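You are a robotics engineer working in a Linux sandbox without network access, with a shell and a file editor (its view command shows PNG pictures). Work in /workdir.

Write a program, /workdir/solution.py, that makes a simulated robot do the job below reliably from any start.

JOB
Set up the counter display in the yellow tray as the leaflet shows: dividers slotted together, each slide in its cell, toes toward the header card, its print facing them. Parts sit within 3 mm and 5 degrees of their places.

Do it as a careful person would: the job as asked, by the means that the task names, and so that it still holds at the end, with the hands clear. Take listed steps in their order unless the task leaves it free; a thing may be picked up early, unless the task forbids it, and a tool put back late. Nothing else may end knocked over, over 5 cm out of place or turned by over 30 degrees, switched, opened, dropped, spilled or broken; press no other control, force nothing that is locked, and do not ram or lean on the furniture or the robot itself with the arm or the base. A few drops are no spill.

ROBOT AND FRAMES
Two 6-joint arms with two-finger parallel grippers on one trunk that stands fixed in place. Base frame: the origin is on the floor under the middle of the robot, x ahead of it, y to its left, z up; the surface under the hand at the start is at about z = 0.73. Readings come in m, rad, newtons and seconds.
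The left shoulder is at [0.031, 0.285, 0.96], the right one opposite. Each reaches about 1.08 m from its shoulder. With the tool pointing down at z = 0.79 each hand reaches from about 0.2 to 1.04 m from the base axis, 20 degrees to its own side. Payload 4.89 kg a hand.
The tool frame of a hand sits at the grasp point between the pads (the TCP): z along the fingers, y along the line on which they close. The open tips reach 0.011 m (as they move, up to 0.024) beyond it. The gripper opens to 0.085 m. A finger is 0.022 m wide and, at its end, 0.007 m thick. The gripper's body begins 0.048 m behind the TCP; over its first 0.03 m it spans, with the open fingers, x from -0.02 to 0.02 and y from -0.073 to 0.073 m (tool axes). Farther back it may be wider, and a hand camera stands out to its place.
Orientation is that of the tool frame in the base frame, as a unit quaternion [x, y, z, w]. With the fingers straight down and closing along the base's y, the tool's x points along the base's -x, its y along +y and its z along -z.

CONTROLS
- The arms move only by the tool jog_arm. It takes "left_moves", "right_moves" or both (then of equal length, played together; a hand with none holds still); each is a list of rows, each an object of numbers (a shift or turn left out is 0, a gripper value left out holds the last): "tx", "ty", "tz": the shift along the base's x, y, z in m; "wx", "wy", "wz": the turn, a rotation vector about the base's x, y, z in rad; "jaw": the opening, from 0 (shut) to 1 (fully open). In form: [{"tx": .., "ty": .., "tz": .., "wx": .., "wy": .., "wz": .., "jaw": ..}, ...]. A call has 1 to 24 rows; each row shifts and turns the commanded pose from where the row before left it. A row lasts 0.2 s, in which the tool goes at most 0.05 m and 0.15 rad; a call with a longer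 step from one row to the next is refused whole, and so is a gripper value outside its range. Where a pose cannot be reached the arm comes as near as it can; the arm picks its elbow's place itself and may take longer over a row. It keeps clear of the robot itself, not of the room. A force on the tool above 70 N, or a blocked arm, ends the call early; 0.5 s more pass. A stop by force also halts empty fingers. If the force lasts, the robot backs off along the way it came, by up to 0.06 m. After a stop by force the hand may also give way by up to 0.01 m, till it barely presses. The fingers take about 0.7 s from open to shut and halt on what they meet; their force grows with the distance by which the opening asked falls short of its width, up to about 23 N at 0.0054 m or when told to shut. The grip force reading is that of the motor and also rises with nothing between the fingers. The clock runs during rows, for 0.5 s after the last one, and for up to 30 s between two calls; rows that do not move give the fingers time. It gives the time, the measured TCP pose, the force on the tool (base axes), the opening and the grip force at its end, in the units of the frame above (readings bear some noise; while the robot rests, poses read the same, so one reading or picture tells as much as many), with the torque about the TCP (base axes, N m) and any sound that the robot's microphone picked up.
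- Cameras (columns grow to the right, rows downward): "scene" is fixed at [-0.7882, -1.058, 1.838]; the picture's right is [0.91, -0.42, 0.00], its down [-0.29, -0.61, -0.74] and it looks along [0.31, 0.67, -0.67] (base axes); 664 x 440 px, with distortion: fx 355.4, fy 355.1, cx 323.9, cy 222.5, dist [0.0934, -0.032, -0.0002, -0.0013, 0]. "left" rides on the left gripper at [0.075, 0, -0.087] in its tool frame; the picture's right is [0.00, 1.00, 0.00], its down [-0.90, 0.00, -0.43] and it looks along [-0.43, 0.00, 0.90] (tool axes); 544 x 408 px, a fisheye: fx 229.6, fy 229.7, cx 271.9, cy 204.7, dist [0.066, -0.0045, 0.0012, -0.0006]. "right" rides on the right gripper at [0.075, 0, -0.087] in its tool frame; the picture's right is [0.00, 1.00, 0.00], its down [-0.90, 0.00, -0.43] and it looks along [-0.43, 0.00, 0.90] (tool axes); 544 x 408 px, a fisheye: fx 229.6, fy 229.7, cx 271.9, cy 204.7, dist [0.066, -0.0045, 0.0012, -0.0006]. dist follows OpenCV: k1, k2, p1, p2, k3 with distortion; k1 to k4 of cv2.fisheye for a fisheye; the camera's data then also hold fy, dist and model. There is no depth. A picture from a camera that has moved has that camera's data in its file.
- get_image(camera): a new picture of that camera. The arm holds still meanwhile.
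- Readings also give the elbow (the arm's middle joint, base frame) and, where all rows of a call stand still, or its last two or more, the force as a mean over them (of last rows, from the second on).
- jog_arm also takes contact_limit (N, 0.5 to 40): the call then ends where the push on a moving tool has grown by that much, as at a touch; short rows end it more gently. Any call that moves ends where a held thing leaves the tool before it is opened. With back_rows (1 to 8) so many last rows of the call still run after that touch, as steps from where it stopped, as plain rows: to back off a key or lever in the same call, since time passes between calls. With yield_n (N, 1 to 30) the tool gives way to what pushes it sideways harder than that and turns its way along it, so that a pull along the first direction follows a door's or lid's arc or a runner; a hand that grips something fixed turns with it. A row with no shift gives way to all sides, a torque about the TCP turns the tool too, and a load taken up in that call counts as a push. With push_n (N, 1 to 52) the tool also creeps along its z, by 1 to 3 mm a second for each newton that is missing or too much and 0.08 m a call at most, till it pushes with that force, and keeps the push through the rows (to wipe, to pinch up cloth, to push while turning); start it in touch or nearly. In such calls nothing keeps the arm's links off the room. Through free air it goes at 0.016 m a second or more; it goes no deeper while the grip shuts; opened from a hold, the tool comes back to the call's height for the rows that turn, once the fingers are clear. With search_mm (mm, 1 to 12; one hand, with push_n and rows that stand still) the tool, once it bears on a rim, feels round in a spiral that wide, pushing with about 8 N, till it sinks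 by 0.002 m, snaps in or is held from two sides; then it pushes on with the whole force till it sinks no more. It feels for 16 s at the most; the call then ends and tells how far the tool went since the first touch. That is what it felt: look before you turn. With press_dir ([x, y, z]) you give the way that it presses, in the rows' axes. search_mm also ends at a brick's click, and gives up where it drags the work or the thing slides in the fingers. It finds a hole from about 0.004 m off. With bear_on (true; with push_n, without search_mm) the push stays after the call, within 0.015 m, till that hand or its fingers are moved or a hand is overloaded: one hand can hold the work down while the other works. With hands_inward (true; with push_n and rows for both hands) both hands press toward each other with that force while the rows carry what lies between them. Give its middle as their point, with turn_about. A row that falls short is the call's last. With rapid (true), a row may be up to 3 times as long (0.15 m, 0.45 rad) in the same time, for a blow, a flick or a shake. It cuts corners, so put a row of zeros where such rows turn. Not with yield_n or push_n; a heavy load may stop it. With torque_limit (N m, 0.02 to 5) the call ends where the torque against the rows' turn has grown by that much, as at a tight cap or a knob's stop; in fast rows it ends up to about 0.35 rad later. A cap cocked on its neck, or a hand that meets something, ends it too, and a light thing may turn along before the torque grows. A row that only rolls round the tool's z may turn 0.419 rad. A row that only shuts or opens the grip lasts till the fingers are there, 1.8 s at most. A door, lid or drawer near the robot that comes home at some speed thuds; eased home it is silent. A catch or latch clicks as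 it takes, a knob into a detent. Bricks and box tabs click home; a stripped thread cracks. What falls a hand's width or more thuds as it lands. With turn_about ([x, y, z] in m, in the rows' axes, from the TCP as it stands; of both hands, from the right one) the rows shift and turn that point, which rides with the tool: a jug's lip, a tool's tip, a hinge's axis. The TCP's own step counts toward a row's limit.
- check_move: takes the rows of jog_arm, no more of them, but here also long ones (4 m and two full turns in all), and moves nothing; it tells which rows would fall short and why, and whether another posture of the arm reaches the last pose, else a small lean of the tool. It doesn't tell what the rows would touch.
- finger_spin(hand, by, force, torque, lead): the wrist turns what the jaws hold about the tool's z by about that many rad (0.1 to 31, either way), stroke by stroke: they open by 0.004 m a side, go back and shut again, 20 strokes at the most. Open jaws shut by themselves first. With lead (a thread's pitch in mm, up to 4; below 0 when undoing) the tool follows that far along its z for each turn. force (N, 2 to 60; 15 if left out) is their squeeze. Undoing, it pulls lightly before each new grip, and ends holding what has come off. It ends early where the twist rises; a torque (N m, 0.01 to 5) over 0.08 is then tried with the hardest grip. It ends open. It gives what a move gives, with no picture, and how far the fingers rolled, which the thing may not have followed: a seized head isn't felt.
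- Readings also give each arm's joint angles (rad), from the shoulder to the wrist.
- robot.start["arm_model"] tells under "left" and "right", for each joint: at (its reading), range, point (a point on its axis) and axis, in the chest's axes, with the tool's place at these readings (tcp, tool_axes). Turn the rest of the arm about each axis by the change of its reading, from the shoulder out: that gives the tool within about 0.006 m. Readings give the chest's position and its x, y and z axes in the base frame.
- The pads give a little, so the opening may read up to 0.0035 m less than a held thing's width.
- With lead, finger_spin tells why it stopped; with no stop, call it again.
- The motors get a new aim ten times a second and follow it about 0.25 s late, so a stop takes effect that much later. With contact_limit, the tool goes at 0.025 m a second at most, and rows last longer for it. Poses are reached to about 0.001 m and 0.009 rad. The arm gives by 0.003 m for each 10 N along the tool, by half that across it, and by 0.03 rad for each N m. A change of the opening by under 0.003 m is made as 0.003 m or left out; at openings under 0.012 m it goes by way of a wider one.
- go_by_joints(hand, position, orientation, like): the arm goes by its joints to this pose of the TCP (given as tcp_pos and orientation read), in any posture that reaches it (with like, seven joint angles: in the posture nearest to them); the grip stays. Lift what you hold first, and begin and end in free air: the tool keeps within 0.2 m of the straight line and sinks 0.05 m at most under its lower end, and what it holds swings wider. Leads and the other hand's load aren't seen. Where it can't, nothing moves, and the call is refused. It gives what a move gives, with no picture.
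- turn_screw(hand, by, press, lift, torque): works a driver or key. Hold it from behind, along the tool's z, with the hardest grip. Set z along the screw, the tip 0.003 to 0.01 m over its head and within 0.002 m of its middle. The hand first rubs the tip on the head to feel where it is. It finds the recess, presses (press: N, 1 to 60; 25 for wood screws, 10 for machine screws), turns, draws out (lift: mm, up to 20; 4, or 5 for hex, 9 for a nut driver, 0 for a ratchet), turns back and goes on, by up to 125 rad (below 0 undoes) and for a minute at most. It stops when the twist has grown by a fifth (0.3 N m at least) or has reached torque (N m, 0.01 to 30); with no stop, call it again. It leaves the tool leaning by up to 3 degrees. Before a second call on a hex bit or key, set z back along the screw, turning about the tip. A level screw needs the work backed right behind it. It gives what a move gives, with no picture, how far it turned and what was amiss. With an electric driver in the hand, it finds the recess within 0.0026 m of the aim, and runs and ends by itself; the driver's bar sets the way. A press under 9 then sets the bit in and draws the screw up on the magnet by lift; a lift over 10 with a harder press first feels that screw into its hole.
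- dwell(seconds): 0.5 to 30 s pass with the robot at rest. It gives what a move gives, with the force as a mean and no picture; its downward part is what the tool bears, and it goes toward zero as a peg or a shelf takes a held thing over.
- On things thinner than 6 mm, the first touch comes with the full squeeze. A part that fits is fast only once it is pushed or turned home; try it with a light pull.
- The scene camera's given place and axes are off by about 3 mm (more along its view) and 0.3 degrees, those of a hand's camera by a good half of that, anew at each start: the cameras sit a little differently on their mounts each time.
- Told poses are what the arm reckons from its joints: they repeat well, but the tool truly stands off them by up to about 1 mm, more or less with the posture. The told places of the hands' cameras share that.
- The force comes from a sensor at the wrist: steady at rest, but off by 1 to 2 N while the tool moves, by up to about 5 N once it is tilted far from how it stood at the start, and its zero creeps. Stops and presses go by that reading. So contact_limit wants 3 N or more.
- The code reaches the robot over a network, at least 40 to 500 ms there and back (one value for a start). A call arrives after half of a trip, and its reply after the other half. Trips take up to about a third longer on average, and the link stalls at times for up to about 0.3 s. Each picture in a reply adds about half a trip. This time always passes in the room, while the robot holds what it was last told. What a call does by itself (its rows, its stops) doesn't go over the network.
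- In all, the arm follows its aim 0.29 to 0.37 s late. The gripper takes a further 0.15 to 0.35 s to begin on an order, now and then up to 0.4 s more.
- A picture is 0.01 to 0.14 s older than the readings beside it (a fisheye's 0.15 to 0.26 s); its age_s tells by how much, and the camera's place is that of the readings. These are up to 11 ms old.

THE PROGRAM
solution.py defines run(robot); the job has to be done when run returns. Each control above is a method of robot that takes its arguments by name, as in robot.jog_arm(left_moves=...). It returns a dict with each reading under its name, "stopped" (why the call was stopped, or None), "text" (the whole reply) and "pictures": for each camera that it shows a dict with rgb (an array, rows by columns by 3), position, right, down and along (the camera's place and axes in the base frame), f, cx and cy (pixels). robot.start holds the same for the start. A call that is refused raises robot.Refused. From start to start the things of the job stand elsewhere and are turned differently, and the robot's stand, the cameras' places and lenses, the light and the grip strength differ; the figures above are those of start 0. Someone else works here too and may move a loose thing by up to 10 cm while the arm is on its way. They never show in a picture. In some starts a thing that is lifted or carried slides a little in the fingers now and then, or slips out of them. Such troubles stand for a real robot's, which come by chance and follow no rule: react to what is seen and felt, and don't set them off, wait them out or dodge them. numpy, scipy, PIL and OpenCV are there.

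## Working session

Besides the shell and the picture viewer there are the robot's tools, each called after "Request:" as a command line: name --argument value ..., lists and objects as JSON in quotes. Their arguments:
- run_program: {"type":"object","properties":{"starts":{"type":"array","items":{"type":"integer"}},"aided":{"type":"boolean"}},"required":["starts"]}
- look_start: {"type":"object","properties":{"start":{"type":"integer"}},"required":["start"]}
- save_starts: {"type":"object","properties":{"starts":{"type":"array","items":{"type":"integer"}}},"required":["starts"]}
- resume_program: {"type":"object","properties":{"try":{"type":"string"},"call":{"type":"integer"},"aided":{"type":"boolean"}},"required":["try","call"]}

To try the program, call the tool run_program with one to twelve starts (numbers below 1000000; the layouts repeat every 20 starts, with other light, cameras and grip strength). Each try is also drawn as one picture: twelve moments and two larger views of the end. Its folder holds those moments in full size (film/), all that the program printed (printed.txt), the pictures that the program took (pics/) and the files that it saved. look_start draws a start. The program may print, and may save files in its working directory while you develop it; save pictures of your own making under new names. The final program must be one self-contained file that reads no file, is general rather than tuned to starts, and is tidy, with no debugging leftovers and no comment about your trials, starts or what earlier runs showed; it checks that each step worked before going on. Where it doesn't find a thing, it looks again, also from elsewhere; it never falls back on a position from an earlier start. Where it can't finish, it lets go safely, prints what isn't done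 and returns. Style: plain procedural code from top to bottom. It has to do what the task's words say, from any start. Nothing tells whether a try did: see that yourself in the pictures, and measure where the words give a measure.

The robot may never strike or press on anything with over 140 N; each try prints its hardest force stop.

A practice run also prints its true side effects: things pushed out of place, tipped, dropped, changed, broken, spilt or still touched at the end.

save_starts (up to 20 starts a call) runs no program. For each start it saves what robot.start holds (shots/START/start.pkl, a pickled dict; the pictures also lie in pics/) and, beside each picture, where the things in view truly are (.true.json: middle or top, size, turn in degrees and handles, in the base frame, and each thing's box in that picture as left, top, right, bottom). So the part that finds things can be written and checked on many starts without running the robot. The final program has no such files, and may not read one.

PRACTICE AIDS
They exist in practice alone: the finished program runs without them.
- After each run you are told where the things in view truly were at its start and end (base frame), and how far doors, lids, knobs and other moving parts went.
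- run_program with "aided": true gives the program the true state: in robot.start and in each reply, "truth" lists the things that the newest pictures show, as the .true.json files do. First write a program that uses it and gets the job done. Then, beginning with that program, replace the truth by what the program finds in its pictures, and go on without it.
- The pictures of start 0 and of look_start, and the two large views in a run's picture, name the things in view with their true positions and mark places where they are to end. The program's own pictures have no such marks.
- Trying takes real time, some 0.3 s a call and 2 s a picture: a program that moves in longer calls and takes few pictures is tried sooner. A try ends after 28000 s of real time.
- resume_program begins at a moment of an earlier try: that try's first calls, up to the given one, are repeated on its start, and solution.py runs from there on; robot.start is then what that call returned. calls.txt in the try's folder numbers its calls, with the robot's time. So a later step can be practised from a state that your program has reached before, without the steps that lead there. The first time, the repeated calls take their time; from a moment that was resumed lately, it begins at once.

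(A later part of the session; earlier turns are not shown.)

```bash
cd /workdir && cat src/g_cards.py
```

```text
# ---------------------------------------------------------------- taking the cards

def find_stand(w):
    park(w, "right")
    for x, y, yaw in ((0.03, 0.2, 90), (-0.1, 0.3, 0), (0.1, 0.25, 90), (0.05, 0.35, 90), (-0.1, 0.42, 0)):
        view = look_from(w, "left", camera_over(w.tray, (x, y, 0.33), yaw, -5))
        stand = search_stand(view, w.slots)
        if stand is not None:
            w.stand = stand
            return view
    raise Trouble("the card stand was not found")


def see_stand(w, view):
    stand, share = fit_pose([view], w.stand, stand_model(w.slots), flat(0.004, 1.5))
    if share < 0.55:
        raise Trouble("the card stand is not where it was")
    w.stand = stand


def header_grip(places):
    """The most upright grip on the header card with which the left arm reaches these places well, or None."""
    grips = [tool((-along, 0, HEADER_HIGH - 0.003), lean=lean)
             for along, lean in ((0, 0), (0, 15), (0, 30), (0.04, 30))]
    spare = [min(slack("left", shifted(place @ grip, 0.06 * Z)) for place in places) for grip in grips]
    return grips[np.argmax(np.minimum(spare, 2 * SPARE))] if max(spare) > SPARE else None


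def top_grip(kind, place):
    """The tool's pose in a card's frame for setting it into this place."""
    if kind != "header":
        return tool((0 if kind == "cross" else -0.022, 0, DIVIDER_HIGH + 0.005))
    grip = header_grip([place])
    if grip is None:
        raise Trouble("the header card's slot is out of reach")
    return grip


def take_from_stand(w, kind, place):
    view = find_stand(w)
    forward = inverse(w.stand) @ facing(w.stand)
    slot, grip, opening = HEADER_SLOT, top_grip(kind, place), 0.016
    if kind == "header":
        grip, opening = header_grip([w.stand @ in_stand(slot) @ forward, place @ forward]), 0.035
        if grip is None:
            raise Trouble("the header card is out of reach")
    elif kind == "cross":
        slot = max(w.slots, key=lambda slot: notch_depth(view, w.stand @ in_stand(slot)))
    else:
        slot = w.slots[0]
    if slot == STAND_SLOTS[-1]:
        grip = tool((0.008 - LENGTH[kind] / 2, 0, DIVIDER_HIGH + 0.008), lean=28)

    def target(lift):
        return shifted(w.stand @ in_stand(slot) @ forward @ grip, lift * Z)

    travel(w, "left", within_reach("left", raised(target(0.05), TABLE + 0.19)), opening=opening)
    see_stand(w, look(w, "left"))
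    move(w, "left", target(0.04), pace=0.025)
    see_stand(w, look(w, "left"))
    move(w, "left", target(0.03), pace=0.01)
    if feel(w, "left", target(0)) > 0.004:
        raise Trouble("the fingers met something above the card")
    grasp(w, "left", 0, (0, 2 * CARD))
    w.card, w.hand, w.grip = kind, "left", forward @ grip
    w.slots = [other for other in w.slots if other != slot]
    lift_card(w)


def lift_card(w):
    """Raises the card until it is clear of the tray, and of the header card if that stands in its way."""
    corners = [(side * LENGTH[w.card] / 2, 0, z) for side in (1, -1) for z in (0, HIGH[w.card])]
    lowest = placed(w.at["left"] @ inverse(w.grip), corners)[:, 2].min()
    clear = TABLE + (0.16 if w.card != "header" and w.stand[0, 0] < 0 else 0.068)
    move(w, "left", shifted(w.at["left"], max(0.03, clear - lowest) * Z), pace=0.012)


def held(w, card):
    """The tool pose that brings the held card to this pose."""
    if not w.holds[w.hand]:
        raise Trouble("the card slipped out of the fingers")
    return card @ w.grip


def watch_from(w, spot, yaw):
    """Brings the right camera to where it sees a card over this spot, looking along this yaw of the tray."""
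    post = pose((*spot[:2], TABLE), yaw_of(facing(w.tray)) + yaw) @ camera_at((-0.28, 0, 0.22), lean=38)
    travel(w, "right", post, opening=JAW_SPAN)


def watch_place(w, place):
    spot = (w.tray @ place)[:3, 3]
    if w.card == "long":
        watch_from(w, spot, 100)
    elif spot[0] < w.tray[0, 3] - 0.1:
        watch_from(w, spot, 125)
    else:
        watch_from(w, spot, np.degrees(np.arccos(min(1, (spot[0] - 0.29) / 0.28))))


def see_card(w):
    """Finds how the card lies in the left fingers. Gives the tray's pose in the same picture."""
    view = look(w, "right")
    tray, share = fit_tray(view, w.tray)
    if share < 0.3:
        raise Trouble("the tray is not where it was")
    fingers, model = tray @ inverse(w.tray) @ w.at["left"], card_model(w.card)

    def fitted(slip, pivot):
        def card_at(values):
            return fingers @ pose(values[:3] + slip * X, pitch=values[3] + pivot) @ inverse(w.grip)

        card = card_at(fit(lambda values: [(view, card_at(values), model)], [0.005, 0.0003, 0.005, 4], (8, 4, 2, 2)))
        return card, agreement(view, card, model)

    card, share = fitted(0, 0)
    if share < 0.75:
        card, share = best_of(fitted(slip, pivot) for slip in (-0.012, 0, 0.012) for pivot in range(-24, 25, 6))
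    if share < 0.55:
        raise Trouble("the card was not seen in the fingers")
    w.grip = inverse(right_way_up([view], w.card, card)) @ fingers
    return tray


# ---------------------------------------------------------------- picking up a fallen card

def other_cards(w):
    """The kinds and poses of the cards that stand in the tray or in the stand."""
    cards = [(kind, w.tray @ place) for kind, place in w.cards]
    cards += [("long", w.stand @ in_stand(slot)) for slot in w.slots]
    return cards + [("header", w.stand @ in_stand(HEADER_SLOT))] * (w.card != "header")


def find_fallen_card(w):
    near = pose((*w.spot[:2, 3], TABLE), yaw_of(w.spot))
    yaw = (yaw_of(near) + 135) % 180 - 45
    others = [card for _, card in other_cards(w)]
    for posts in (((-0.2, 0.24, 15), (-0.08, 0.3, -5), (0.04, 0.3, -20)),
                  ((-0.14, 0.22, 10), (-0.02, 0.26, -15), (0.12, 0.3, -35))):
        views = [look_from(w, "left", pose(near[:3, 3], yaw) @ camera_at((x, 0, z), lean=lean)) for x, z, lean in posts]
        card = search_card(views, w.card, near, others)
        if card is not None:
            return card
    raise Trouble("the fallen card was not found")


def obstacles(w):
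    """Boxes round all that stands near a fallen card; each is a frame, half its length and width, and its top."""
    boxes = [(w.tray, (2, 2, 0)), (w.tray, (TRAY_X, TRAY_Y, 0.047 if w.done else FLOOR)),
             (w.stand, (0.11, STAND_Y, STAND_BASE))]
    for side in (1, -1):
        boxes += [(w.tray @ pose(side * 0.148 * X), (0.0055, TRAY_Y, BACK_RIM if side > 0 else RIM)),
                  (w.tray @ pose(side * 0.136 * Y), (TRAY_X, 0.0035, RIM)),
                  (w.stand @ pose(side * 0.095 * X), (0.01, STAND_Y, STAND_RAIL))]
    return boxes + [(card, (LENGTH[kind] / 2, HIGH[kind] / 12, HIGH[kind])) for kind, card in other_cards(w)]


def crowding(boxes, target, opening):
    """How far a hand comes within 4 mm of these boxes, on its way to this pose and there."""
    half = opening / 2
    profile = [(0.011, half, 0.021), (0.011, half + 0.007, 0.021), (0.011, half + 0.014, 0.009),
               (0.011, half + 0.014, -0.016), (0.014, half + 0.031, -0.024), (0.02, 0.066, -0.07), (0.04, 0.066, -0.1)]
    profile = np.concatenate([np.linspace(a, b, 6) for a, b in zip(profile, profile[1:])])
    points = np.concatenate([profile * (x, y, 1) for x in (-1, 0, 1) for y in (-1, 1)]
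                            + [CAMERA + 0.022 * np.array(list(product((-1, 0, 1), repeat=3)))])
    points = placed(target, np.concatenate([points, points - 0.02 * Z, points - 0.04 * Z]))
    total = 0
    for frame, size in boxes:
        x, y, z = placed(inverse(frame), points).T
        total += max(0, 0.004 - (np.stack([np.abs(x), np.abs(y), z], -1) - size).max(axis=1).min())
    return total


def card_grips(kind):
    """Ways to take a card, by its faces or across its edges. Each is the tool's pose in the card's frame
    before and after the fingers have turned the card square to them, the opening, and how much it is disliked."""
    end = LENGTH[kind] / 2 - 0.018
    spots = [*product((-0.1, -0.033, 0.033, 0.1), (-28, 0, 28)), (-end, 28), (-end, 0), (end, 0), (end, -28)]
    for (along, lean), yaw, side in product(spots, (0, 180), (1, -1)):
        middle = pose((along, 0, HIGH[kind] / 2))
        hand = pose(pitch=-lean) @ tool((0, 0, 0), yaw)
        dislike = 100 * abs(along) + abs(lean) / 4
        rim = middle @ pose(roll=90 - 90 * side) @ pose((HIGH[kind] / 2 - 0.01) * Z)
        for askew in range(-45, 46, 15):
            before, after = (rim @ pose(roll=roll) @ hand @ pose(-0.014 * Z) for roll in (askew, 0))
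            yield before, after, 0.018 + abs(askew) * 0.0003, dislike + abs(askew) + 10 * (side < 0)
        if kind != "header":
            pinch = middle @ pose(roll=90 * side) @ hand @ pose(-0.021 * Z)
            yield pinch, pinch, DIVIDER_HIGH + 0.011, dislike + 20


def take_fallen_card(w, card):
    """Takes a card, however it lies, with the best grip that has not failed on it yet."""
    boxes, choices = obstacles(w), []
    for before, after, opening, dislike in card_grips(w.card):
        target = card @ before
        if (tilt_of(target) > 118 and abs(heading(target)) < 140 and slack("left", shifted(target, 0.1 * Z)) > SPARE
                and not any(np.all(np.less(gap(target, missed), (0.015, 10))) for missed in w.missed)):
            cost = dislike + (180 - tilt_of(target)) / 2 + 8000 * crowding(boxes, target, opening)
            choices.append((cost, target, after, opening))
    if not choices:
        raise Trouble("the card lies so that it cannot be taken")
    _, target, grip, opening = min(choices, key=lambda choice: choice[0])
    across_edges = opening > DIVIDER_HIGH
    w.hand, w.grip, w.spot = "left", grip, card
    w.missed.append(target)
    ready = target @ pose(-0.035 * Z)
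    travel(w, "left", within_reach("left", raised(ready, TABLE + 0.19)), opening=opening)
    move(w, "left", ready, pace=0.005, contact_limit=4)
    if feel(w, "left", target @ pose(0.004 * across_edges * Z), 3, 0.002) > 0.006:
        raise Trouble("the fingers met something beside the card")
    grasp(w, "left", 0, (DIVIDER_HIGH - 0.005, DIVIDER_HIGH + 0.003) if across_edges else (0, opening - 0.004))
    taken = w.at["left"]
    move(w, "left", shifted(taken, 0.02 * Z), pace=0.004)
    if gap(card, w.tray)[0] < TRAY_Y and fit_tray(look(w, "left"), w.tray)[1] < 0.33:
        feel(w, "left", taken)
        let_go(w, "left", opening)
        raise Trouble("the card is wedged in the tray")
    lift_card(w)
    w.missed = []


def retake_card(w, place):
    """Takes up the card that has left the fingers, unless it has fallen home."""
    card, top = find_fallen_card(w), pose(DIVIDER_HIGH * Z)
    if w.card != "header" and tilt_of(card) < 22:       # it stands in a slot, so it is upright under its upper edge
        card = card @ top @ pose(roll=-np.degrees(np.arcsin(card[2, 1]))) @ inverse(top)
    if tilt_of(card) < 5 and gap(card, w.tray @ place)[0] < 0.012:
        park(w, "left")
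        watch_place(w, place)
        view = look(w, "right")
        if seated(view, w.card, fit_tray(view, w.tray)[0] @ place):
            return
        park(w, "right")
    take_fallen_card(w, card)


def presenting(w, middle, yaw):
    """The left tool's pose, from above and with this heading, that holds the card level with its middle here."""
    grip = pose(-HIGH[w.card] / 2 * Z) @ w.grip
    level = pose(roll=-np.degrees(np.arctan2(grip[1, 2], -grip[2, 2]))) @ grip
    return pose(middle, yaw - heading(level)) @ level


def pass_to_right(w):
    """The right hand takes the card by its near end, with the fingers along it."""
    half, middle = LENGTH[w.card] / 2, pose(HIGH[w.card] / 2 * Z)
    over_tray = w.tray[:3, 3] + (0.068 + HIGH[w.card] / 2) * Z
    move(w, "left", shifted(w.at["left"], (over_tray - (w.spot @ middle)[:3, 3]) * (1, 1, 0)), pace=0.03)
    move(w, "left", presenting(w, over_tray, yaw_of(facing(w.tray))), pace=0.02)
    watch_from(w, over_tray, 100)
    see_card(w)
    park(w, "right")
    centre, yaw = placed(PASSING, half * X), yaw_of(PASSING)
    turn = 0 if presenting(w, (0, 0, 0), 0)[0, 3] > -0.04 else -180
    route = [presenting(w, centre, swing) for swing in np.linspace(0, yaw + turn, 5)]
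    move(w, "left", *route, PASSING @ pose(roll=20) @ inverse(PASSING) @ route[-1], pace=0.03)
    card = w.spot @ middle
    end = card @ pose(yaw=0 if card[:3, 0] @ PASSING[:3, 0] > 0 else 180) @ tool((0.002 - half, 0, 0), lean=90)
    move(w, "right", PASSING @ tool(-0.06 * X, lean=90), end @ pose(-0.06 * Z), opening=0.03)
    if not w.holds["left"] or feel(w, "right", end) > 0.004:
        raise Trouble("the right fingers missed the card's end")
    grasp(w, "right", 0, (0, 2 * CARD))
    w.hand, w.grip = "right", inverse(w.spot) @ w.at["right"]
    set_jaws(w, "left", w.width["left"] + 0.026)
    move(w, "left", w.at["left"] @ pose(-0.07 * Z), pace=0.02)


def pass_to_left(w, place):
    """The right hand rolls the card upright, and the left one takes it by its upper edge."""
    backward = w.grip[0, 3] > 0
    card = PASSING @ pose((LENGTH[w.card] / 2, 0, -HIGH[w.card] / 2), 180 * backward)
    move(w, "right", held(w, card), pace=0.02)
    grip = pose(yaw=180 * (backward and w.card != "header")) @ top_grip(w.card, place)
    travel(w, "left", shifted(w.spot @ grip, 0.05 * Z), max(w.at["left"][2, 3], TABLE + 0.4), opening=0.03)
    if not w.holds["right"] or feel(w, "left", w.spot @ grip) > 0.004:
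        raise Trouble("the left fingers missed the card")
    grasp(w, "left", 0, (0, 2 * CARD))
    w.hand, w.grip = "left", grip
    set_jaws(w, "right", 0.03)
    move(w, "right", w.at["right"] @ pose(-0.07 * Z), pace=0.02)
    park(w, "right")


# ---------------------------------------------------------------- setting the cards

def holding(w, place):
    return held(w, w.tray @ place)


def move_card(w, *places, **options):
    move(w, "left", *[holding(w, place) for place in places], **options)


def line_up(w, place):
    """Brings the held card to a place, and corrects it until both its ends are true."""
    ends = np.outer((0.14, -0.14), X)
    for _ in range(4):
        move_card(w, place, pace=0.005, contact_limit=5)
        if np.abs(placed(w.at["left"] @ inverse(w.grip), ends) - placed(w.tray @ place, ends))[:, :2].max() < 0.0005:
            break


def ease_down(w, depth, way):
    """Lowers the held card by this depth. Where it catches, it is worked to and fro along this way."""
    start = w.at["left"]
    for aside in (0, 0, 0.0015, -0.0015, 0.003, -0.003):
        if aside:
            move(w, "left", shifted(w.at["left"], 0.001 * Z + way * (aside - way @ (w.at["left"] - start)[:3, 3])))
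        if feel(w, "left", shifted(w.at["left"], (start[2, 3] - depth - w.at["left"][2, 3]) * Z), 4, 0.002) < 0.002:
            return
        if not w.holds["left"]:
            break
    raise Trouble("the card did not enter its slot")


def lower_cross(w, place):
    """Enters the slot at the lower end of the tilted card, then swings the other end into its own."""
    def end_at(along, lift, pitch):
        half = LENGTH["cross"] / 2
        return place @ pose((half + along, 0, lift), pitch=pitch) @ pose(-half * X)

    line_up(w, end_at(-0.0015, 0.042, 4))
    ease_down(w, 0.018, w.tray[:3, 0])
    move_card(w, end_at(0.0005, 0.024, 4), end_at(0.0015, 0.024, 0), pace=0.002)
    ease_down(w, 0.013, w.tray[:3, 0])


def lower_long(w, place):
    """Enters the slots with the card a little toward the back, where there is room, then slides it to the front."""
    line_up(w, shifted(place, (0.0015, 0, 0.042)))
    ease_down(w, 0.021, w.tray[:3, 1])
    move(w, "left", shifted(w.at["left"], -0.003 * w.tray[:3, 0]), pace=0.0005)
    ease_down(w, 0.01, w.tray[:3, 0])


def lower_header(w, place):
    """Lays the card's foot against the high back wall, which guides it into the slot."""
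    line_up(w, shifted(place, (-0.006, 0, 0.042)))
    move(w, "left", shifted(w.at["left"], 0.0085 * w.tray[:3, 0]), pace=0.002)
    ease_down(w, 0.016, w.tray[:3, 1])
    if feel(w, "left", holding(w, shifted(place, (0.0005, 0, 0.002))), 5) > 0.004:
        raise Trouble("the header card stuck on its way down")


def as_held(w, place):
    """The place, turned half round for a divider if that suits the left hand; None if the grip is unfit for it."""
    places = [place] if w.card == "header" else [place, place @ pose(yaw=180)]
    place = min(places, key=lambda way: abs(wrapped(heading(holding(w, way)) + 45)))
    target = holding(w, shifted(place, 0.058 * Z))
    return place if w.hand == "left" and tilt_of(target) > 140 and slack("left", target) > 0 else None


def insert_card(w, place):
    """Sets the held card into its place while the right camera watches, and checks that it is home."""
    above = shifted(place, (-0.007, 0, 0.058) if w.card == "header" else (0, 0, 0.052))
    move(w, "left", shifted(w.at["left"], (w.tray - w.spot)[:3, 3] * (1, 1, 0)), pace=0.03)
    move_card(w, pose((0, 0, FLOOR + 0.064), yaw_of(place)), shifted(above, 0.006 * Z), pace=0.03)
    see_tray(w, look(w, "left"))
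    watch_place(w, place)
    tray = see_card(w)
    if as_held(w, place) is None:
        raise Trouble("the card is held askew")
    move_card(w, above, pace=0.01)
    {"cross": lower_cross, "long": lower_long, "header": lower_header}[w.card](w, place)
    let_go(w, "left", 0.03 if w.card == "header" else 0.014, 0.05)
    view = look(w, "right")
    if not seated(view, w.card, (tray if w.card == "header" else fit_tray(view, tray)[0]) @ place):
        raise Trouble("the card is not seated")


def set_card(w, kind, place):
    if w.card is None:
        take_from_stand(w, kind, w.tray @ place)
    elif not w.holds[w.hand]:
        retake_card(w, place)
    if w.holds[w.hand]:
        if as_held(w, place) is None:
            if w.hand == "left":
                pass_to_right(w)
            pass_to_left(w, w.tray @ place)
        if as_held(w, place) is None:
            raise Trouble("the card's place is out of reach")
        insert_card(w, as_held(w, place))
    w.cards.append((kind, place))
    w.card = None
    park(w, "right")
```

```bash
cd /workdir && cat src/h_slides.py src/i_run.py
```

```text
# ---------------------------------------------------------------- setting the slides

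def cell_of(colour, foot):
    row, column = {"blue": (1, 1), "pink": (1, -1), "orange": (-1, 1), "green": (-1, -1)}[colour]
    return pose((CROSS_X + row * CELL_X / 2, (column + SIDE[foot] / 2) * CELL_Y, FLOOR))


def strap_grip(yaw, lean):
    """The tool's pose in a slide's frame for a grip on the strap, fore and aft, with the tips above the sole."""
    high = 0.016 + 0.011 * abs(np.sin(np.radians(lean))) + 0.014 * np.cos(np.radians(lean))
    return tool((STRAP, 0, high), yaw, lean) @ pose(-0.008 * Z)


def can_reach(hand, target):
    """Whether a hand can work at this pose and above it, with its body and its camera higher than the tray."""
    return (abs(heading(target)) < 135 and tilt_of(target) > 133 and placed(target, CAMERA)[2] > TABLE + 0.085
            and all(slack(hand, shifted(target, lift * Z)) > SPARE for lift in (0, CARRY)))


def slide_grip(places):
    """A grip with which the right arm reaches a slide at all these places, or None."""
    side = -90 if places[-1][0, 0] > 0 else 90
    for yaw, lean in ((side, -25), (side, -12), (side, 0), (-side, 0), (-side, 15), (side, 15)):
        if all(can_reach("right", place @ strap_grip(yaw, lean)) for place in places):
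            return strap_grip(yaw, lean)
    return None


def nearly_at(hand, place, grip):
    """The pose closest to its place, rolled if need be, to which a hand can bring a slide; or None."""
    for roll in sorted(range(-35, 36, 5), key=abs):
        slide = place @ pose((0, 0, 0.016 + 0.02 * abs(np.sin(np.radians(roll)))), roll=roll) @ pose(-0.016 * Z)
        if can_reach(hand, slide @ grip):
            return slide
    return None


def look_down_on(w, slide, grip):
    """A picture from straight above a slide, with the hand turned as for this grip."""
    return look_from(w, "right", camera_at(slide[:3, 3] + 0.19 * Z, heading(slide @ grip), -25), TABLE + 0.1)


def unset(w, colour):
    return [(colour, foot) for foot in SIDE if (colour, foot) not in w.done]


def find_slide(w, colour):
    """A slide of this colour that has not been set yet. If none stands about, it is taken to be astray in the tray."""
    done = [w.tray @ cell_of(*slide) for slide in w.done]
    for x, y, yaw in ((0.02, -0.54, -90), (0.05, -0.2, 90), (-0.05, -0.7, -90), (0.0, -0.3, -90), (0.0, 0.1, -90)):
        view = look_from(w, "right", camera_over(w.tray, (x - w.shoved, y, 0.31), yaw, -15))
        for slide in search_slides(view, colour):
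            if all(gap(slide, cell)[0] > 0.03 for cell in done):
                return slide
    w.slide, w.spot = unset(w, colour)[0], w.tray
    raise Trouble(f"no {colour} slide was found")


def read_foot(view, slide):
    """The foot that is printed on a slide, or None if the word is not clear."""
    scores = word_scores(view, slide)
    foot = max(scores, key=scores.get)
    return foot if scores[foot] > max(0.4, scores[OTHER[foot]] + 0.08) else None


def read_slide(w, colour, slide, grip):
    """The exact pose of a slide, and its foot."""
    view = look_down_on(w, slide, grip)
    slide, share = fit_slide(view, slide, colour)
    if share < 0.7:
        raise Trouble(f"the {colour} slide is not where it was")
    foot = read_foot(view, slide)
    if foot is None:
        raise Trouble(f"the word on the {colour} slide could not be read")
    if (colour, foot) in w.done:
        recheck_slide(w, (colour, foot))
        raise Trouble(f"both {colour} slides read as {foot} ones")
    return slide, foot


def draw_slide_near(w, slide):
    """Takes a slide that is out of reach by the sides of its heel, and draws it toward the arm."""
    grip = tool((-0.04, 0, 0.01), 0 if slide[0, 0] > 0 else 180, 35) @ pose(-0.021 * Z)
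    travel(w, "right", shifted(slide @ grip, 0.05 * Z), opening=0.054)
    if feel(w, "right", slide @ grip) > 0.005:
        raise Trouble("the fingers met something beside the slide")
    set_jaws(w, "right", 0.033)
    feel(w, "right", shifted(w.at["right"], -0.045 * facing(slide)[:3, 0]), 10)
    let_go(w, "right", 0.054)


def take_slide(w, hand, slide, grip):
    w.hand, w.grip, w.spot = hand, grip, slide
    move(w, hand, shifted(slide @ grip, 0.032 * Z), pace=0.02, opening=SLIDE_OPEN)
    if feel(w, hand, slide @ grip) > 0.009:
        raise Trouble("the fingers met something above the slide")
    grasp(w, hand, SLIDE_SHUT, (SLIDE_SHUT, STRAP_LONG))


def take_from_table(w, colour):
    cells = [w.tray @ cell_of(colour, foot) for foot in SIDE]
    for _ in range(4):
        slide = find_slide(w, colour)
        grip = slide_grip([slide, *cells])
        if grip is not None:
            slide, foot = read_slide(w, colour, slide, grip)
            w.slide = colour, foot
            return take_slide(w, "right", slide, grip)
        draw_slide_near(w, slide)
    raise Trouble(f"the {colour} slide is out of reach")


def find_stray(w, colour):
    """The pose of a slide that has left the fingers, from pictures all round the place; or None."""
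    others = [w.tray @ cell_of(*slide) for slide in w.done if slide[0] == colour]
    for yaws, out in (((-100, 0, 100), 0.1), ((120, 40, -60), 0.13)):
        posts = [pose((*w.spot[:2, 3], TABLE), yaw) @ camera_at((-out, 0, 0.25), lean=10) for yaw in yaws]
        slide = search_stray([look_from(w, "right", post) for post in posts], colour, w.spot[:3, 3], others)
        if slide is not None:
            return slide
    return None


def take_stray(w, slide):
    """Takes a slide, however it lies, with the hand and the grip that bring it best into its cell."""
    choices = []
    for hand, yaw, lean in product(SIDE, (-90, 90), range(-95, 96, 5)):
        grip = strap_grip(yaw, lean)
        laid = nearly_at(hand, w.tray @ cell_of(*w.slide), grip)
        if laid is not None and can_reach(hand, slide @ grip):
            cost = (180 - tilt_of(slide @ grip)) ** 2 + 0.5 * lean ** 2 + 3 * tilt_of(laid) ** 2
            choices.append((cost + 400 * (hand == "left"), hand, yaw, lean))
    if not choices:
        raise Trouble("the slide lies so that it cannot be taken")
    _, hand, yaw, lean = min(choices)
    park(w, OTHER[hand])
    travel(w, hand, shifted(slide @ strap_grip(yaw, lean), 0.04 * Z), opening=SLIDE_OPEN)
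    take_slide(w, hand, slide, strap_grip(yaw, lean))


def see_slide(w):
    """Looks whether the slide has slid in the fingers, and if so, how it lies now."""
    view = look(w, w.hand)
    see_tray(w, view)
    model = slide_model(w.slide[0], (w.width[w.hand] + 0.004) / STRAP_LONG)
    held = w.at[w.hand] @ inverse(w.grip)
    slide, share = fit_pose([view], held, model, [0.0001, 0.003, 0.0005, 1, 1, 0.5], (8, 5, 3, 2))
    if share < 0.5:
        slide, share = fit_pose([view], held, model, [0.0001, 0.008, 0.005, 12, 2, 2], (8, 5, 3, 2))
    if share > 0.5 and np.any(np.greater(gap(slide, held), (0.0025, 8))):
        w.grip = inverse(slide) @ w.at[w.hand]


def laying(w, lift):
    """The tool pose that holds the slide so high above its place."""
    if not w.holds[w.hand]:
        raise Trouble("the slide slipped out of the fingers")
    slide = nearly_at(w.hand, w.tray @ cell_of(*w.slide), w.grip)
    if slide is None:
        raise Trouble("the slide's cell is out of reach")
    return shifted(slide @ w.grip, lift * Z)


def carry_slide(w):
    above = laying(w, CARRY)
    travel(w, w.hand, above, max(above[2, 3], w.at[w.hand][2, 3] + 0.05), pace=0.03)
    see_slide(w)
    move(w, w.hand, laying(w, 0.042), pace=0.01)


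def lay_slide(w):
    """Lowers the held slide to its cell's floor, and lets go of it."""
    if feel(w, w.hand, laying(w, 0.005), 3) > 0.007:
        raise Trouble("the slide did not enter its cell")
    feel(w, w.hand, laying(w, 0.0015), 5, 0.002)
    let_go(w, w.hand, SLIDE_OPEN - 0.004)


def settle_slide(w):
    """Checks and measures the slide in its cell, and shifts it until it lies true."""
    park(w, "left")
    (colour, foot), cell = w.slide, cell_of(*w.slide)
    for tries_left in (3, 2, 1, 0):
        grip = slide_grip([w.tray @ cell])
        if grip is None:
            raise Trouble("the tray is out of reach")
        view = look_down_on(w, w.tray @ cell, grip)
        see_tray(w, view)
        slide, share = fit_slide(view, w.tray @ cell, colour)
        distance, angle = gap(slide, w.tray @ cell)
        if share < 0.7 or distance > 0.012:
            raise Trouble(f"the {colour} slide is not lying in its cell")
        if read_foot(view, slide) == OTHER[foot]:
            w.slide = colour, OTHER[foot]
            w.done = [other for other in w.done if other != w.slide]
            raise Trouble(f"the {colour} slide lies in the other foot's cell")
        if distance < (0.0016 if tries_left > 1 else 0.0022) and angle < 3:
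            w.done.append(w.slide)
            w.slide = None
            return
        if tries_left:
            take_slide(w, "right", slide, grip)
            lay_slide(w)
    raise Trouble(f"the {colour} slide does not stay in its place")


def recheck_slide(w, slide):
    w.done.remove(slide)
    w.slide, w.spot = slide, w.tray @ cell_of(*slide)
    settle_slide(w)


def set_slide(w, colour):
    park(w, "left")
    stray = find_stray(w, colour) if w.slide else None
    if stray is None or (tilt_of(stray) < 10 and stray[2, 3] < TABLE + 0.008 and gap(stray, w.tray)[0] > TRAY_X):
        w.slide = None
        take_from_table(w, colour)
    elif np.any(np.greater(gap(stray, w.tray @ cell_of(*w.slide)), (0.01, 10))):
        take_stray(w, stray)
    if w.holds[w.hand]:
        carry_slide(w)
        lay_slide(w)
    settle_slide(w)


def set_pair(w, colour):
    while unset(w, colour):
        set_slide(w, colour)


def check_slides(w):
    """Looks at all slides together, and closely at any that seems to have been shifted."""
    for colour in HUES:
        set_pair(w, colour)
    view = look_from(w, "right", camera_over(w.tray, (0, -0.06, 0.27), -90, -25))
    see_tray(w, view)
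    places = {slide: w.tray @ cell_of(*slide) for slide in w.done}
    for slide, place in places.items():
        seen, share = fit_slide(view, place, slide[0], (4, 2, 2))
        if share < 0.4 or np.any(np.greater(gap(seen, place), (0.002, 3))):
            recheck_slide(w, slide)


# ---------------------------------------------------------------- the job

def check_display(w):
    """Looks at the whole display once more."""
    view = look_at_tray(w)
    for colour, foot in w.done:
        slide, share = fit_slide(view, w.tray @ cell_of(colour, foot), colour, (3, 2, 2))
        if share < 0.4 or gap(slide, w.tray @ cell_of(colour, foot))[0] > 0.004:
            raise Trouble(f"the {colour} {foot} slide is not seen in its place")


def set_down(w, hand):
    """Lowers what a hand holds until it rests on something, and lets go."""
    feel(w, hand, shifted(w.at[hand], (TABLE + 0.025 - w.at[hand][2, 3]) * Z), 3)
    let_go(w, hand, w.width[hand] + 0.026)


def start_afresh(w):
    """Draws both hands back and finds the tray again."""
    if w.slide and w.holds[w.hand]:
        set_down(w, w.hand)
    if w.card and w.holds["right"]:
        w.hand, w.grip = "right", inverse(w.spot) @ w.at["right"]
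        return let_go(w, "left", JAW_SPAN, 0.06)
    for hand in ("right", "left"):
        park(w, hand)
    hand = "right" if w.holds["left"] else "left"
    find_tray(w, hand)
    park(w, hand)


def persist(w, step, *arguments):
    for tries_left in reversed(range(TRIES)):
        try:
            if tries_left < TRIES - 1:
                start_afresh(w)
            return step(w, *arguments)
        except (Trouble, w.robot.Refused) as trouble:
            if not tries_left:
                raise
            print(f"Trying again: {trouble}.")


def clear_hands(w):
    """Leaves anything that is still held on the tray, and draws the hands back."""
    for hand in sorted(("right", "left"), key=w.holds.get):
        try:
            if w.holds[hand]:
                travel(w, hand, shifted(w.at[hand], w.tray[:3, 3] + 0.22 * Z - w.at[hand][:3, 3]))
                set_down(w, hand)
            park(w, hand)
        except (Trouble, w.robot.Refused) as trouble:
            print(f"The {hand} hand is not clear: {trouble}.")


def run(robot):
    w = SimpleNamespace(
        robot=robot, at={}, width={}, holds=dict.fromkeys(SIDE, False),     # the newest readings
        mount={hand: np.zeros(6) for hand in SIDE},                         # errors of the cameras' mounts
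        tray=None, shoved=0.0, stand=None, slots=list(STAND_SLOTS),         # slots that still hold a divider
        card=None, slide=None,                                              # the thing in work
        hand="right", grip=np.eye(4), spot=None,                            # how it is held, and where it was last
        missed=[], cards=[], done=[])                                       # failed grips; the cards and slides set
    note(w, robot.start)
    steps = [(f"calibrating the {hand} camera", calibrate, hand) for hand in ("right", "left")]
    steps += [("bringing the tray within reach", draw_tray_near),
              ("the cross divider", set_card, "cross", pose((CROSS_X, 0, FLOOR), 90))]
    steps += [("a long divider", set_card, "long", pose((CROSS_X, y, FLOOR))) for y in (-CELL_Y, 0, CELL_Y)]
    steps += [("keeping the tray within reach", draw_tray_near)]
    steps += [(f"the {colour} slides", set_pair, colour) for colour in HUES]
    steps += [("checking the slides", check_slides), ("the header card", set_card, "header", HEADER_PLACE),
              ("putting the tray back", put_tray_back), ("the last check", check_display)]
    for number, (_, *step) in enumerate(steps):
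        try:
            persist(w, *step)
        except (Trouble, robot.Refused) as trouble:
            print(f"Stopped: {trouble}. Not done: {', '.join(name for name, *_ in steps[number:])}.")
            break
    clear_hands(w)
```

```bash
cd /workdir && cat mk.sh dev/hooks.py dev/off.py dev/verdict.py dev/lg.sh; ls runs | tail -30; ls dev
```

```text
#!/bin/bash
# mk.sh final | mk.sh [extra dev file]
cd /workdir
if [ "$1" = final ]; then cat src/*.py > solution.py; else cat src/*.py dev/hooks.py $1 > solution.py; fi
python3 -c "import ast;ast.parse(open('solution.py').read())"; python3 -m pyflakes solution.py 2>/dev/null | head


# ======== development hooks (never part of the final program)
import pickle as _pk, sys as _sys, time as _time
np.set_printoptions(precision=4, suppress=True, linewidth=200)
_S = {"n": 0, "t": 0, "truth": [], "calls": 0, "w": None, "log": None, "known": []}
def _log(text):
    _S["log"].write('%3d %4.0f %s\n' % (_S["calls"], _S["t"], text)); _S["log"].flush()
_print = print
def print(*a):
    _log('PRINT ' + ' '.join(map(str, a))); _print(_S["calls"], *a)
def _ps(f):
    e = Rotation.from_matrix(f[:3, :3]).as_euler('ZYX', degrees=True)
    return '[%.1f %.1f %.1f] y%.1f p%.1f r%.1f' % (*(f[:3, 3] * 1000), *e)
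def _pt(f):
    return '[%.1f %.1f %.1f] h%.1f' % (*(f[:3, 3] * 1000), heading(f))
def _who(k=2):
    f = _sys._getframe(k); names = []
    while f is not None and f.f_code.co_name not in ('run', 'persist', 'work'):
        if not f.f_code.co_name.startswith(('_', '<')) and f.f_code.co_name not in ('move', 'move_card', 'look_from', 'fit_slide'): names.append(f.f_code.co_name)
        f = f.f_back
    return names
class _Robot:
    def __init__(s, r): s.r = r; s.start = r.start; s.Refused = r.Refused
    def __getattr__(s, name):
        def call(**kw):
            _S["calls"] += 1
            out = getattr(s.r, name)(**kw)
            _S["t"] = out.get("time", _S["t"]); _S["truth"] = out.get("truth", _S["truth"])
            if name == 'jog_arm':
                _S["last"] = out
                for line in out["text"].split('\n'):
                    if any(k in line.lower() for k in ('sound', 'heard', 'thud', 'click')): _log('SOUND ' + line[:200])
            return out
        return call
def _wrap(name, show):
    inner = globals()[name]
    def _outer(*a, **k):
        out = inner(*a, **k); text = show(out, *a, **k)
        if text: _log('%s: %s' % ('<'.join(_who()[:2]), text))
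        return out
    globals()[name] = _outer
def _jog(out, w, hand, steps, opening=None, **k):
    _S["w"] = w; L = _S["last"]
    return '%s %s F%s w%.1f g%.1f %s' % (hand[0], _pt(w.at[hand]), L[hand + '_contact_force'], w.width[hand] * 1000, L[hand + '_finger_force'], ('STOP ' + out[:110]) if out else '')
def _look(out, w, hand):
    _pk.dump({"mount": w.mount[hand], "tray": w.tray, "at": dict(w.at)}, open('v%03d.pkl' % _S["calls"], 'wb')); _S["n"] += 1
    new = [t for t in _S["truth"] if not any(t['name'] == k['name'] and np.linalg.norm(np.subtract(t['centre'], k['centre'])) < 0.0025 and abs(wrapped(t['yaw'] - k['yaw'])) < 2 for k in _S["known"])]
    _S["known"] += new
    return 'LOOK %s ' % hand + ' '.join('%s%s y%g t%g' % (t['name'][:7], t['centre'], t['yaw'], t['tilt']) for t in new)
def _fit(out, views, frame, model, spread, reaches=None):
    who = _who(3)
    if any(n.startswith('search') or n == 'fit_tray' for n in who): return None
    return 'fit %s sh%.2f' % (_ps(out[0]), out[1]) + (' intray %s' % _ps(inverse(_S["tray"]) @ out[0]) if "tray" in _S and 'see_stand' not in who else '')
def _tray(out, *a, **k):
    if any(n.startswith('search') for n in _who(3)): return None
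    _S["tray"] = out[0]
    return 'tray %s sh%.2f' % (_ps(out[0]), out[1])
_wrap('jog', _jog); _wrap('look', _look); _wrap('fit_pose', _fit); _wrap('fit_tray', _tray)
_wrap('fit_mount', lambda out, *a: 'mount %s tray %s sh%.2f' % (out[0] * 1000, _ps(out[1]), out[2]))
for _n in ('search_tray', 'search_stand'): _wrap(_n, lambda out, *a: 'found ' + (_ps(out) if out is not None else 'None'))
_wrap('search_slides', lambda out, v, c: c + ' ' + ' | '.join(map(_ps, out)))
_wrap('word_scores', lambda out, *a: 'WORD L%.2f R%.2f' % (out['left'], out['right']))
_wrap('seated', lambda out, *a: 'SEATED %s' % out)
_move = move
def move(w, hand, *t, **k):
    try: return _move(w, hand, *t, **k)
    except Trouble:
        _log('MOVE FAILED %s %s wanted %s slack %.3f %s' % (hand, _pt(w.at[hand]), _pt(t[-1]), slack(hand, t[-1]), _S["last"]["text"][:260].replace('\n', ' '))); raise
_persist = persist
_S["step"] = -1
def persist(w, step, *a):
    _S["step"] += 1
    if "_RESUME" in globals():
        n, f = _RESUME
        if _S["step"] < n: return
        if _S["step"] == n:
            vars(w).update(_pk.load(open(f, 'rb'))); note(w, w.robot.start)
            if "_patch" in globals(): _patch(w)
    _pk.dump({k: v for k, v in vars(w).items() if k != 'robot'}, open('w%03d.pkl' % _S["calls"], 'wb'))
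    _log('=== %d %s %s' % (_S["step"], step.__name__, a))
    return _persist(w, step, *a)
_run = run
def run(robot):
    t = _time.time(); _S["log"] = open('log.txt', 'w')
    try: (globals().get('_resume') or _run)(_Robot(robot))
    finally: print('END real %.0f s, sim %.0f s, calls %d, looks %d' % (_time.time() - t, _S["t"], _S["calls"], _S["n"]))
_wrap('search_stray', lambda out, *a: 'STRAY ' + (_ps(out) if out is not None else 'None'))
_wrap('search_card', lambda out, v, k, *a: 'CARD ' + (_ps(out @ pose(HIGH[k] / 2 * Z)) if out is not None else 'None'))
_wrap('see_card', lambda out, w: 'GRIP %s intray %s' % (_ps(w.grip), _ps(inverse(w.tray) @ w.at["left"] @ inverse(w.grip))))
_wrap('right_way_up', lambda out, views, k, c: 'WAYUP kept %s %.3f %.3f' % (out is c, *[np.mean([upside_evidence(v, k, x) for v in views]) for x in (c, c @ pose(HIGH[k] * Z, roll=180))]))
import sys,glob,json,pickle,os,numpy as np,cv2
exec(''.join(open(f).read() for f in sorted(glob.glob('/workdir/src/*.py'))))
def lp(f):
    if f.endswith('.pkl'): return list(pickle.load(open(f,'rb'))['pictures'].values())[0]
    d=json.load(open(f[:-4]+'.json')); d['rgb']=cv2.imread(f)[:,:,::-1].copy(); return d
def V(f,m=np.zeros(6)): return make_view(lp(f),np.array(m))
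def shot(s,h): return make_view(pickle.load(open(f'/workdir/shots/{s}/start.pkl','rb'))['pictures'][h],np.zeros(6))
def truth(s):
    T={}
    for c in ('scene','left','right'):
        for t in json.load(open(f'/workdir/shots/{s%20}/pics/000_{c}.true.json'))['things']:
            T[(t['name'],tuple(t['centre']))]=t
    return list(T.values())
def u8(rgb): return np.ascontiguousarray(np.clip(rgb*225,0,255).astype(np.uint8))
def save(f,im): cv2.imwrite(f,np.ascontiguousarray((im if im.dtype==np.uint8 else u8(im))[:,:,::-1]))
def ps(f): 
    e=Rotation.from_matrix(f[:3,:3]).as_euler('ZYX',degrees=True)
    return '[%.1f %.1f %.1f] y%.2f p%.2f r%.2f'%(*(f[:3,3]*1000),*e)
def overlay(view,items,sc=3,reach=2):
    im=cv2.resize(u8(view['rgb']),None,fx=sc,fy=sc,interpolation=cv2.INTER_CUBIC)
    for frame,model in items:
        if callable(model): model=model(view,frame)
        q,n,c,s=find_edges(view,frame,model,reach); p=project(view,placed(frame,model[:,0]))
        ok=(np.abs(np.sum((p-q)*n,1))<1)&(c>0.025)
        for a,o,ss in zip(p,ok,s):
            if np.abs(a).max()<2000: cv2.circle(im,tuple(int(round(((x+0.5)*sc-0.5)*16)) for x in a),18,(0,160,0) if o else (255,0,0) if ss else (0,0,255),-1,cv2.LINE_AA,4)
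    return im
def tile(ims,cols):
    H=max(i.shape[0] for i in ims); W=max(i.shape[1] for i in ims)
    ims=[np.pad(i if i.dtype==np.uint8 else u8(i),((0,H-i.shape[0]),(0,W-i.shape[1]),(0,0))) for i in ims]
    while len(ims)%cols: ims.append(np.zeros_like(ims[0]))
    return np.vstack([np.hstack(ims[i:i+cols]) for i in range(0,len(ims),cols)])
np.set_printoptions(precision=4,suppress=True,linewidth=170)
def RV(run,call,first=0):
    """view of a run by the hooks' call number; first = calls replayed before a resume"""
    d=glob.glob('/workdir/runs/%03d_*'%run if isinstance(run,int) else '/workdir/runs/%03d_start%d'%run)[0]; m=pickle.load(open(d+'/v%03d.pkl'%call,'rb'))
    fs=sorted(f for f in glob.glob(d+'/pics/*.png') if not f.split('/')[-1].startswith('000')); vs=sorted(glob.glob(d+'/v*.pkl'))
    fs=fs[len(fs)-len(vs):]
    v=V(fs[vs.index(d+'/v%03d.pkl'%call)],m['mount']); v['tray']=m['tray']; v['at']=m.get('at'); return v
def zoom(v,P,half=(90,60),sc=4):
    q=project(v,P).astype(int); im=np.pad(u8(v['rgb']),((200,200),(200,200),(0,0)))
    return cv2.resize(im[q[1]+200-half[1]:q[1]+200+half[1],q[0]+200-half[0]:q[0]+200+half[0]],None,fx=sc,fy=sc,interpolation=cv2.INTER_CUBIC)
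"""verdict.py < text of the run's reply: measures the end truth against the places"""
import re,sys,numpy as np
for line in sys.stdin:
    if line.startswith('start '): print(line[:150].strip())
    if not line.startswith('truly, at the end'): continue
    T=[(n.strip(),np.array(eval(p))*1000,float(a)) for n,p,a in re.findall(r'[:;] ([^;\[]+) middle (\[[^\]]+\]), turned (\S+) degrees',line)]
    _,c,a=[t for t in T if 'tray' in t[0]][0]
    # the turn is rounded to a degree: refine it from the parts themselves
    cells={'blue':(71,1),'pink':(71,-1),'orange':(-75,1),'green':(-75,-1)}
    def errs(yaw):
        r=np.radians(yaw+90); R=np.array([[np.cos(r),np.sin(r)],[-np.sin(r),np.cos(r)]]); out=[]
        for n,p,t in T:
            q=R@(p-c)[:2]; d=(t-yaw+180)%360-180
            if 'slide' in n:
                x,s=cells[n.split()[0]]; e=min((q-(x,s*y) for y in (33.5,100.5)),key=np.linalg.norm); out.append((n,e,p[2]-756,d))
            elif 'one-slot' in n: out.append((n,min((q-(-2,y) for y in (-67,0,67)),key=np.linalg.norm),p[2]-751,(d)%180-90))
            elif 'three' in n: out.append((n,q-(-2,0),p[2]-751,(d+90)%180-90))
            elif 'header' in n: out.append((n,q-(148.5,0),p[2]-801,d))
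        return out
    best=min(np.arange(a-0.5,a+0.51,0.05),key=lambda y:sum(min(np.sum(e[1]**2),25) for e in errs(y)))
    E=errs(best); w=max(E,key=lambda e:np.linalg.norm([*e[1],e[2]]))
    print('   parts %d worst %.1f mm (%s) angle %.1f |'%(len(E),np.linalg.norm([*w[1],w[2]]),w[0],max(abs(e[3]) for e in E)),' '.join('%.1f'%np.linalg.norm([*e[1],e[2]]) for e in E))
#!/bin/bash
# lg.sh run from to : compact log
awk -v a=$2 -v b=$3 '$1>=a && $1<=b' /workdir/runs/$1*/log.txt | grep -v "search_card\|<park\|find_tray<\|travel<find_\|MOVE FAILED" | sed 's/stopped in row/row/; s/(left hand): //; s/the force on the tool changed.*/force/; s/; the commanded.*//; s/<[a-z_]*:/:/; s/ r-\?0.0\b//g; s/ p-\?0.0\b//g' | cut -c1-${4:-190}
015_start106
016_start103
017_start108
018_start105
019_start105
020_start205
020_start208
020_start209
020_start210
020_start211
020_start213
021_start205
022_start101
022_start104
022_start205
022_start208
022_start210
022_start213
023_start300
023_start301
023_start302
023_start303
023_start304
023_start306
023_start307
023_start312
023_start314
023_start315
023_start316
023_start317
base.py
cam.py
cardbench.py
drops.py
e1.py
e2.py
e3.py
e4.py
e5.py
e6.py
hooks.py
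laystat.py
lg.sh
mont.py
off.py
reach.py
straybench.py
unseat.py
verdict.py
```

```bash
cd /workdir && cp -r src bak/src_c8a && grep -n -i "trouble\|again\|step\|stop" runs/023_start312/log.txt | head -60; cat runs/023_start312/printed.txt | head -30; ls runs/023_start312 | head -80
```

```text
166:113  275 insert_card<set_card: l [592.5 154.7 840.2] h5.9 F[-1.6, 0.8, -0.9] w0.0 g18.5 STOP stopped in row 9 (left hand): the held thing left the tool; the commanded pose is now the measured one
168:113  275 PRINT Trying again: the left hand did not get to its place (stopped in row 9 (left hand): the held thing left the tool; the commanded pose is now the measured one).
267:181  444 feel<lay_slide: r [807.7 184.2 779.6] h-92.0 F[-2.2, 0.1, 3.1] w34.3 g7.5 STOP stopped in row 4 (right hand): the force on the tool changed by as much as was asked; the commanded pose now l
313:213  519 travel<carry_slide: r [768.2 -32.6 835.4] h-91.4 F[-1.3, 0.0, 2.7] w30.0 g0.1 STOP stopped in row 10 (right hand): the held thing left the tool; the commanded pose is now the measured one
315:213  519 PRINT Trying again: the right hand did not get to its place (stopped in row 10 (right hand): the held thing left the tool; the commanded pose is now the measured one).
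409:283  698 travel<carry_slide: r [766.8 -195.5 835.4] h38.5 F[-1.4, 0.3, 0.9] w30.4 g0.1 STOP stopped in row 12 (right hand): the held thing left the tool; the commanded pose is now the measured one
411:283  698 PRINT Trying again: the right hand did not get to its place (stopped in row 12 (right hand): the held thing left the tool; the commanded pose is now the measured one).
113 Trying again: the left hand did not get to its place (stopped in row 9 (left hand): the held thing left the tool; the commanded pose is now the measured one).
213 Trying again: the right hand did not get to its place (stopped in row 10 (right hand): the held thing left the tool; the commanded pose is now the measured one).
283 Trying again: the right hand did not get to its place (stopped in row 12 (right hand): the held thing left the tool; the commanded pose is now the measured one).
364 END real 1076 s, sim 893 s, calls 364, looks 94
calls.txt
film
film.png
log.txt
pics
printed.txt
solution.py
v003.pkl
v005.pkl
v007.pkl
v009.pkl
v011.pkl
v014.pkl
v016.pkl
v018.pkl
v020.pkl
v022.pkl
v028.pkl
v030.pkl
v032.pkl
v034.pkl
v041.pkl
v043.pkl
v051.pkl
v055.pkl
v057.pkl
v059.pkl
v066.pkl
v068.pkl
v077.pkl
v080.pkl
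v082.pkl
v084.pkl
v091.pkl
v093.pkl
v101.pkl
v104.pkl
v106.pkl
v108.pkl
v116.pkl
v119.pkl
v121.pkl
v123.pkl
v130.pkl
v134.pkl
v136.pkl
v147.pkl
v151.pkl
v153.pkl
v158.pkl
v165.pkl
v167.pkl
v170.pkl
v173.pkl
v178.pkl
v185.pkl
v187.pkl
v189.pkl
v194.pkl
v201.pkl
v203.pkl
v206.pkl
v209.pkl
v216.pkl
v219.pkl
v221.pkl
v223.pkl
v229.pkl
v237.pkl
v239.pkl
v241.pkl
v247.pkl
v254.pkl
v256.pkl
v259.pkl
v262.pkl
v267.pkl
v274.pkl
v276.pkl
v279.pkl
```

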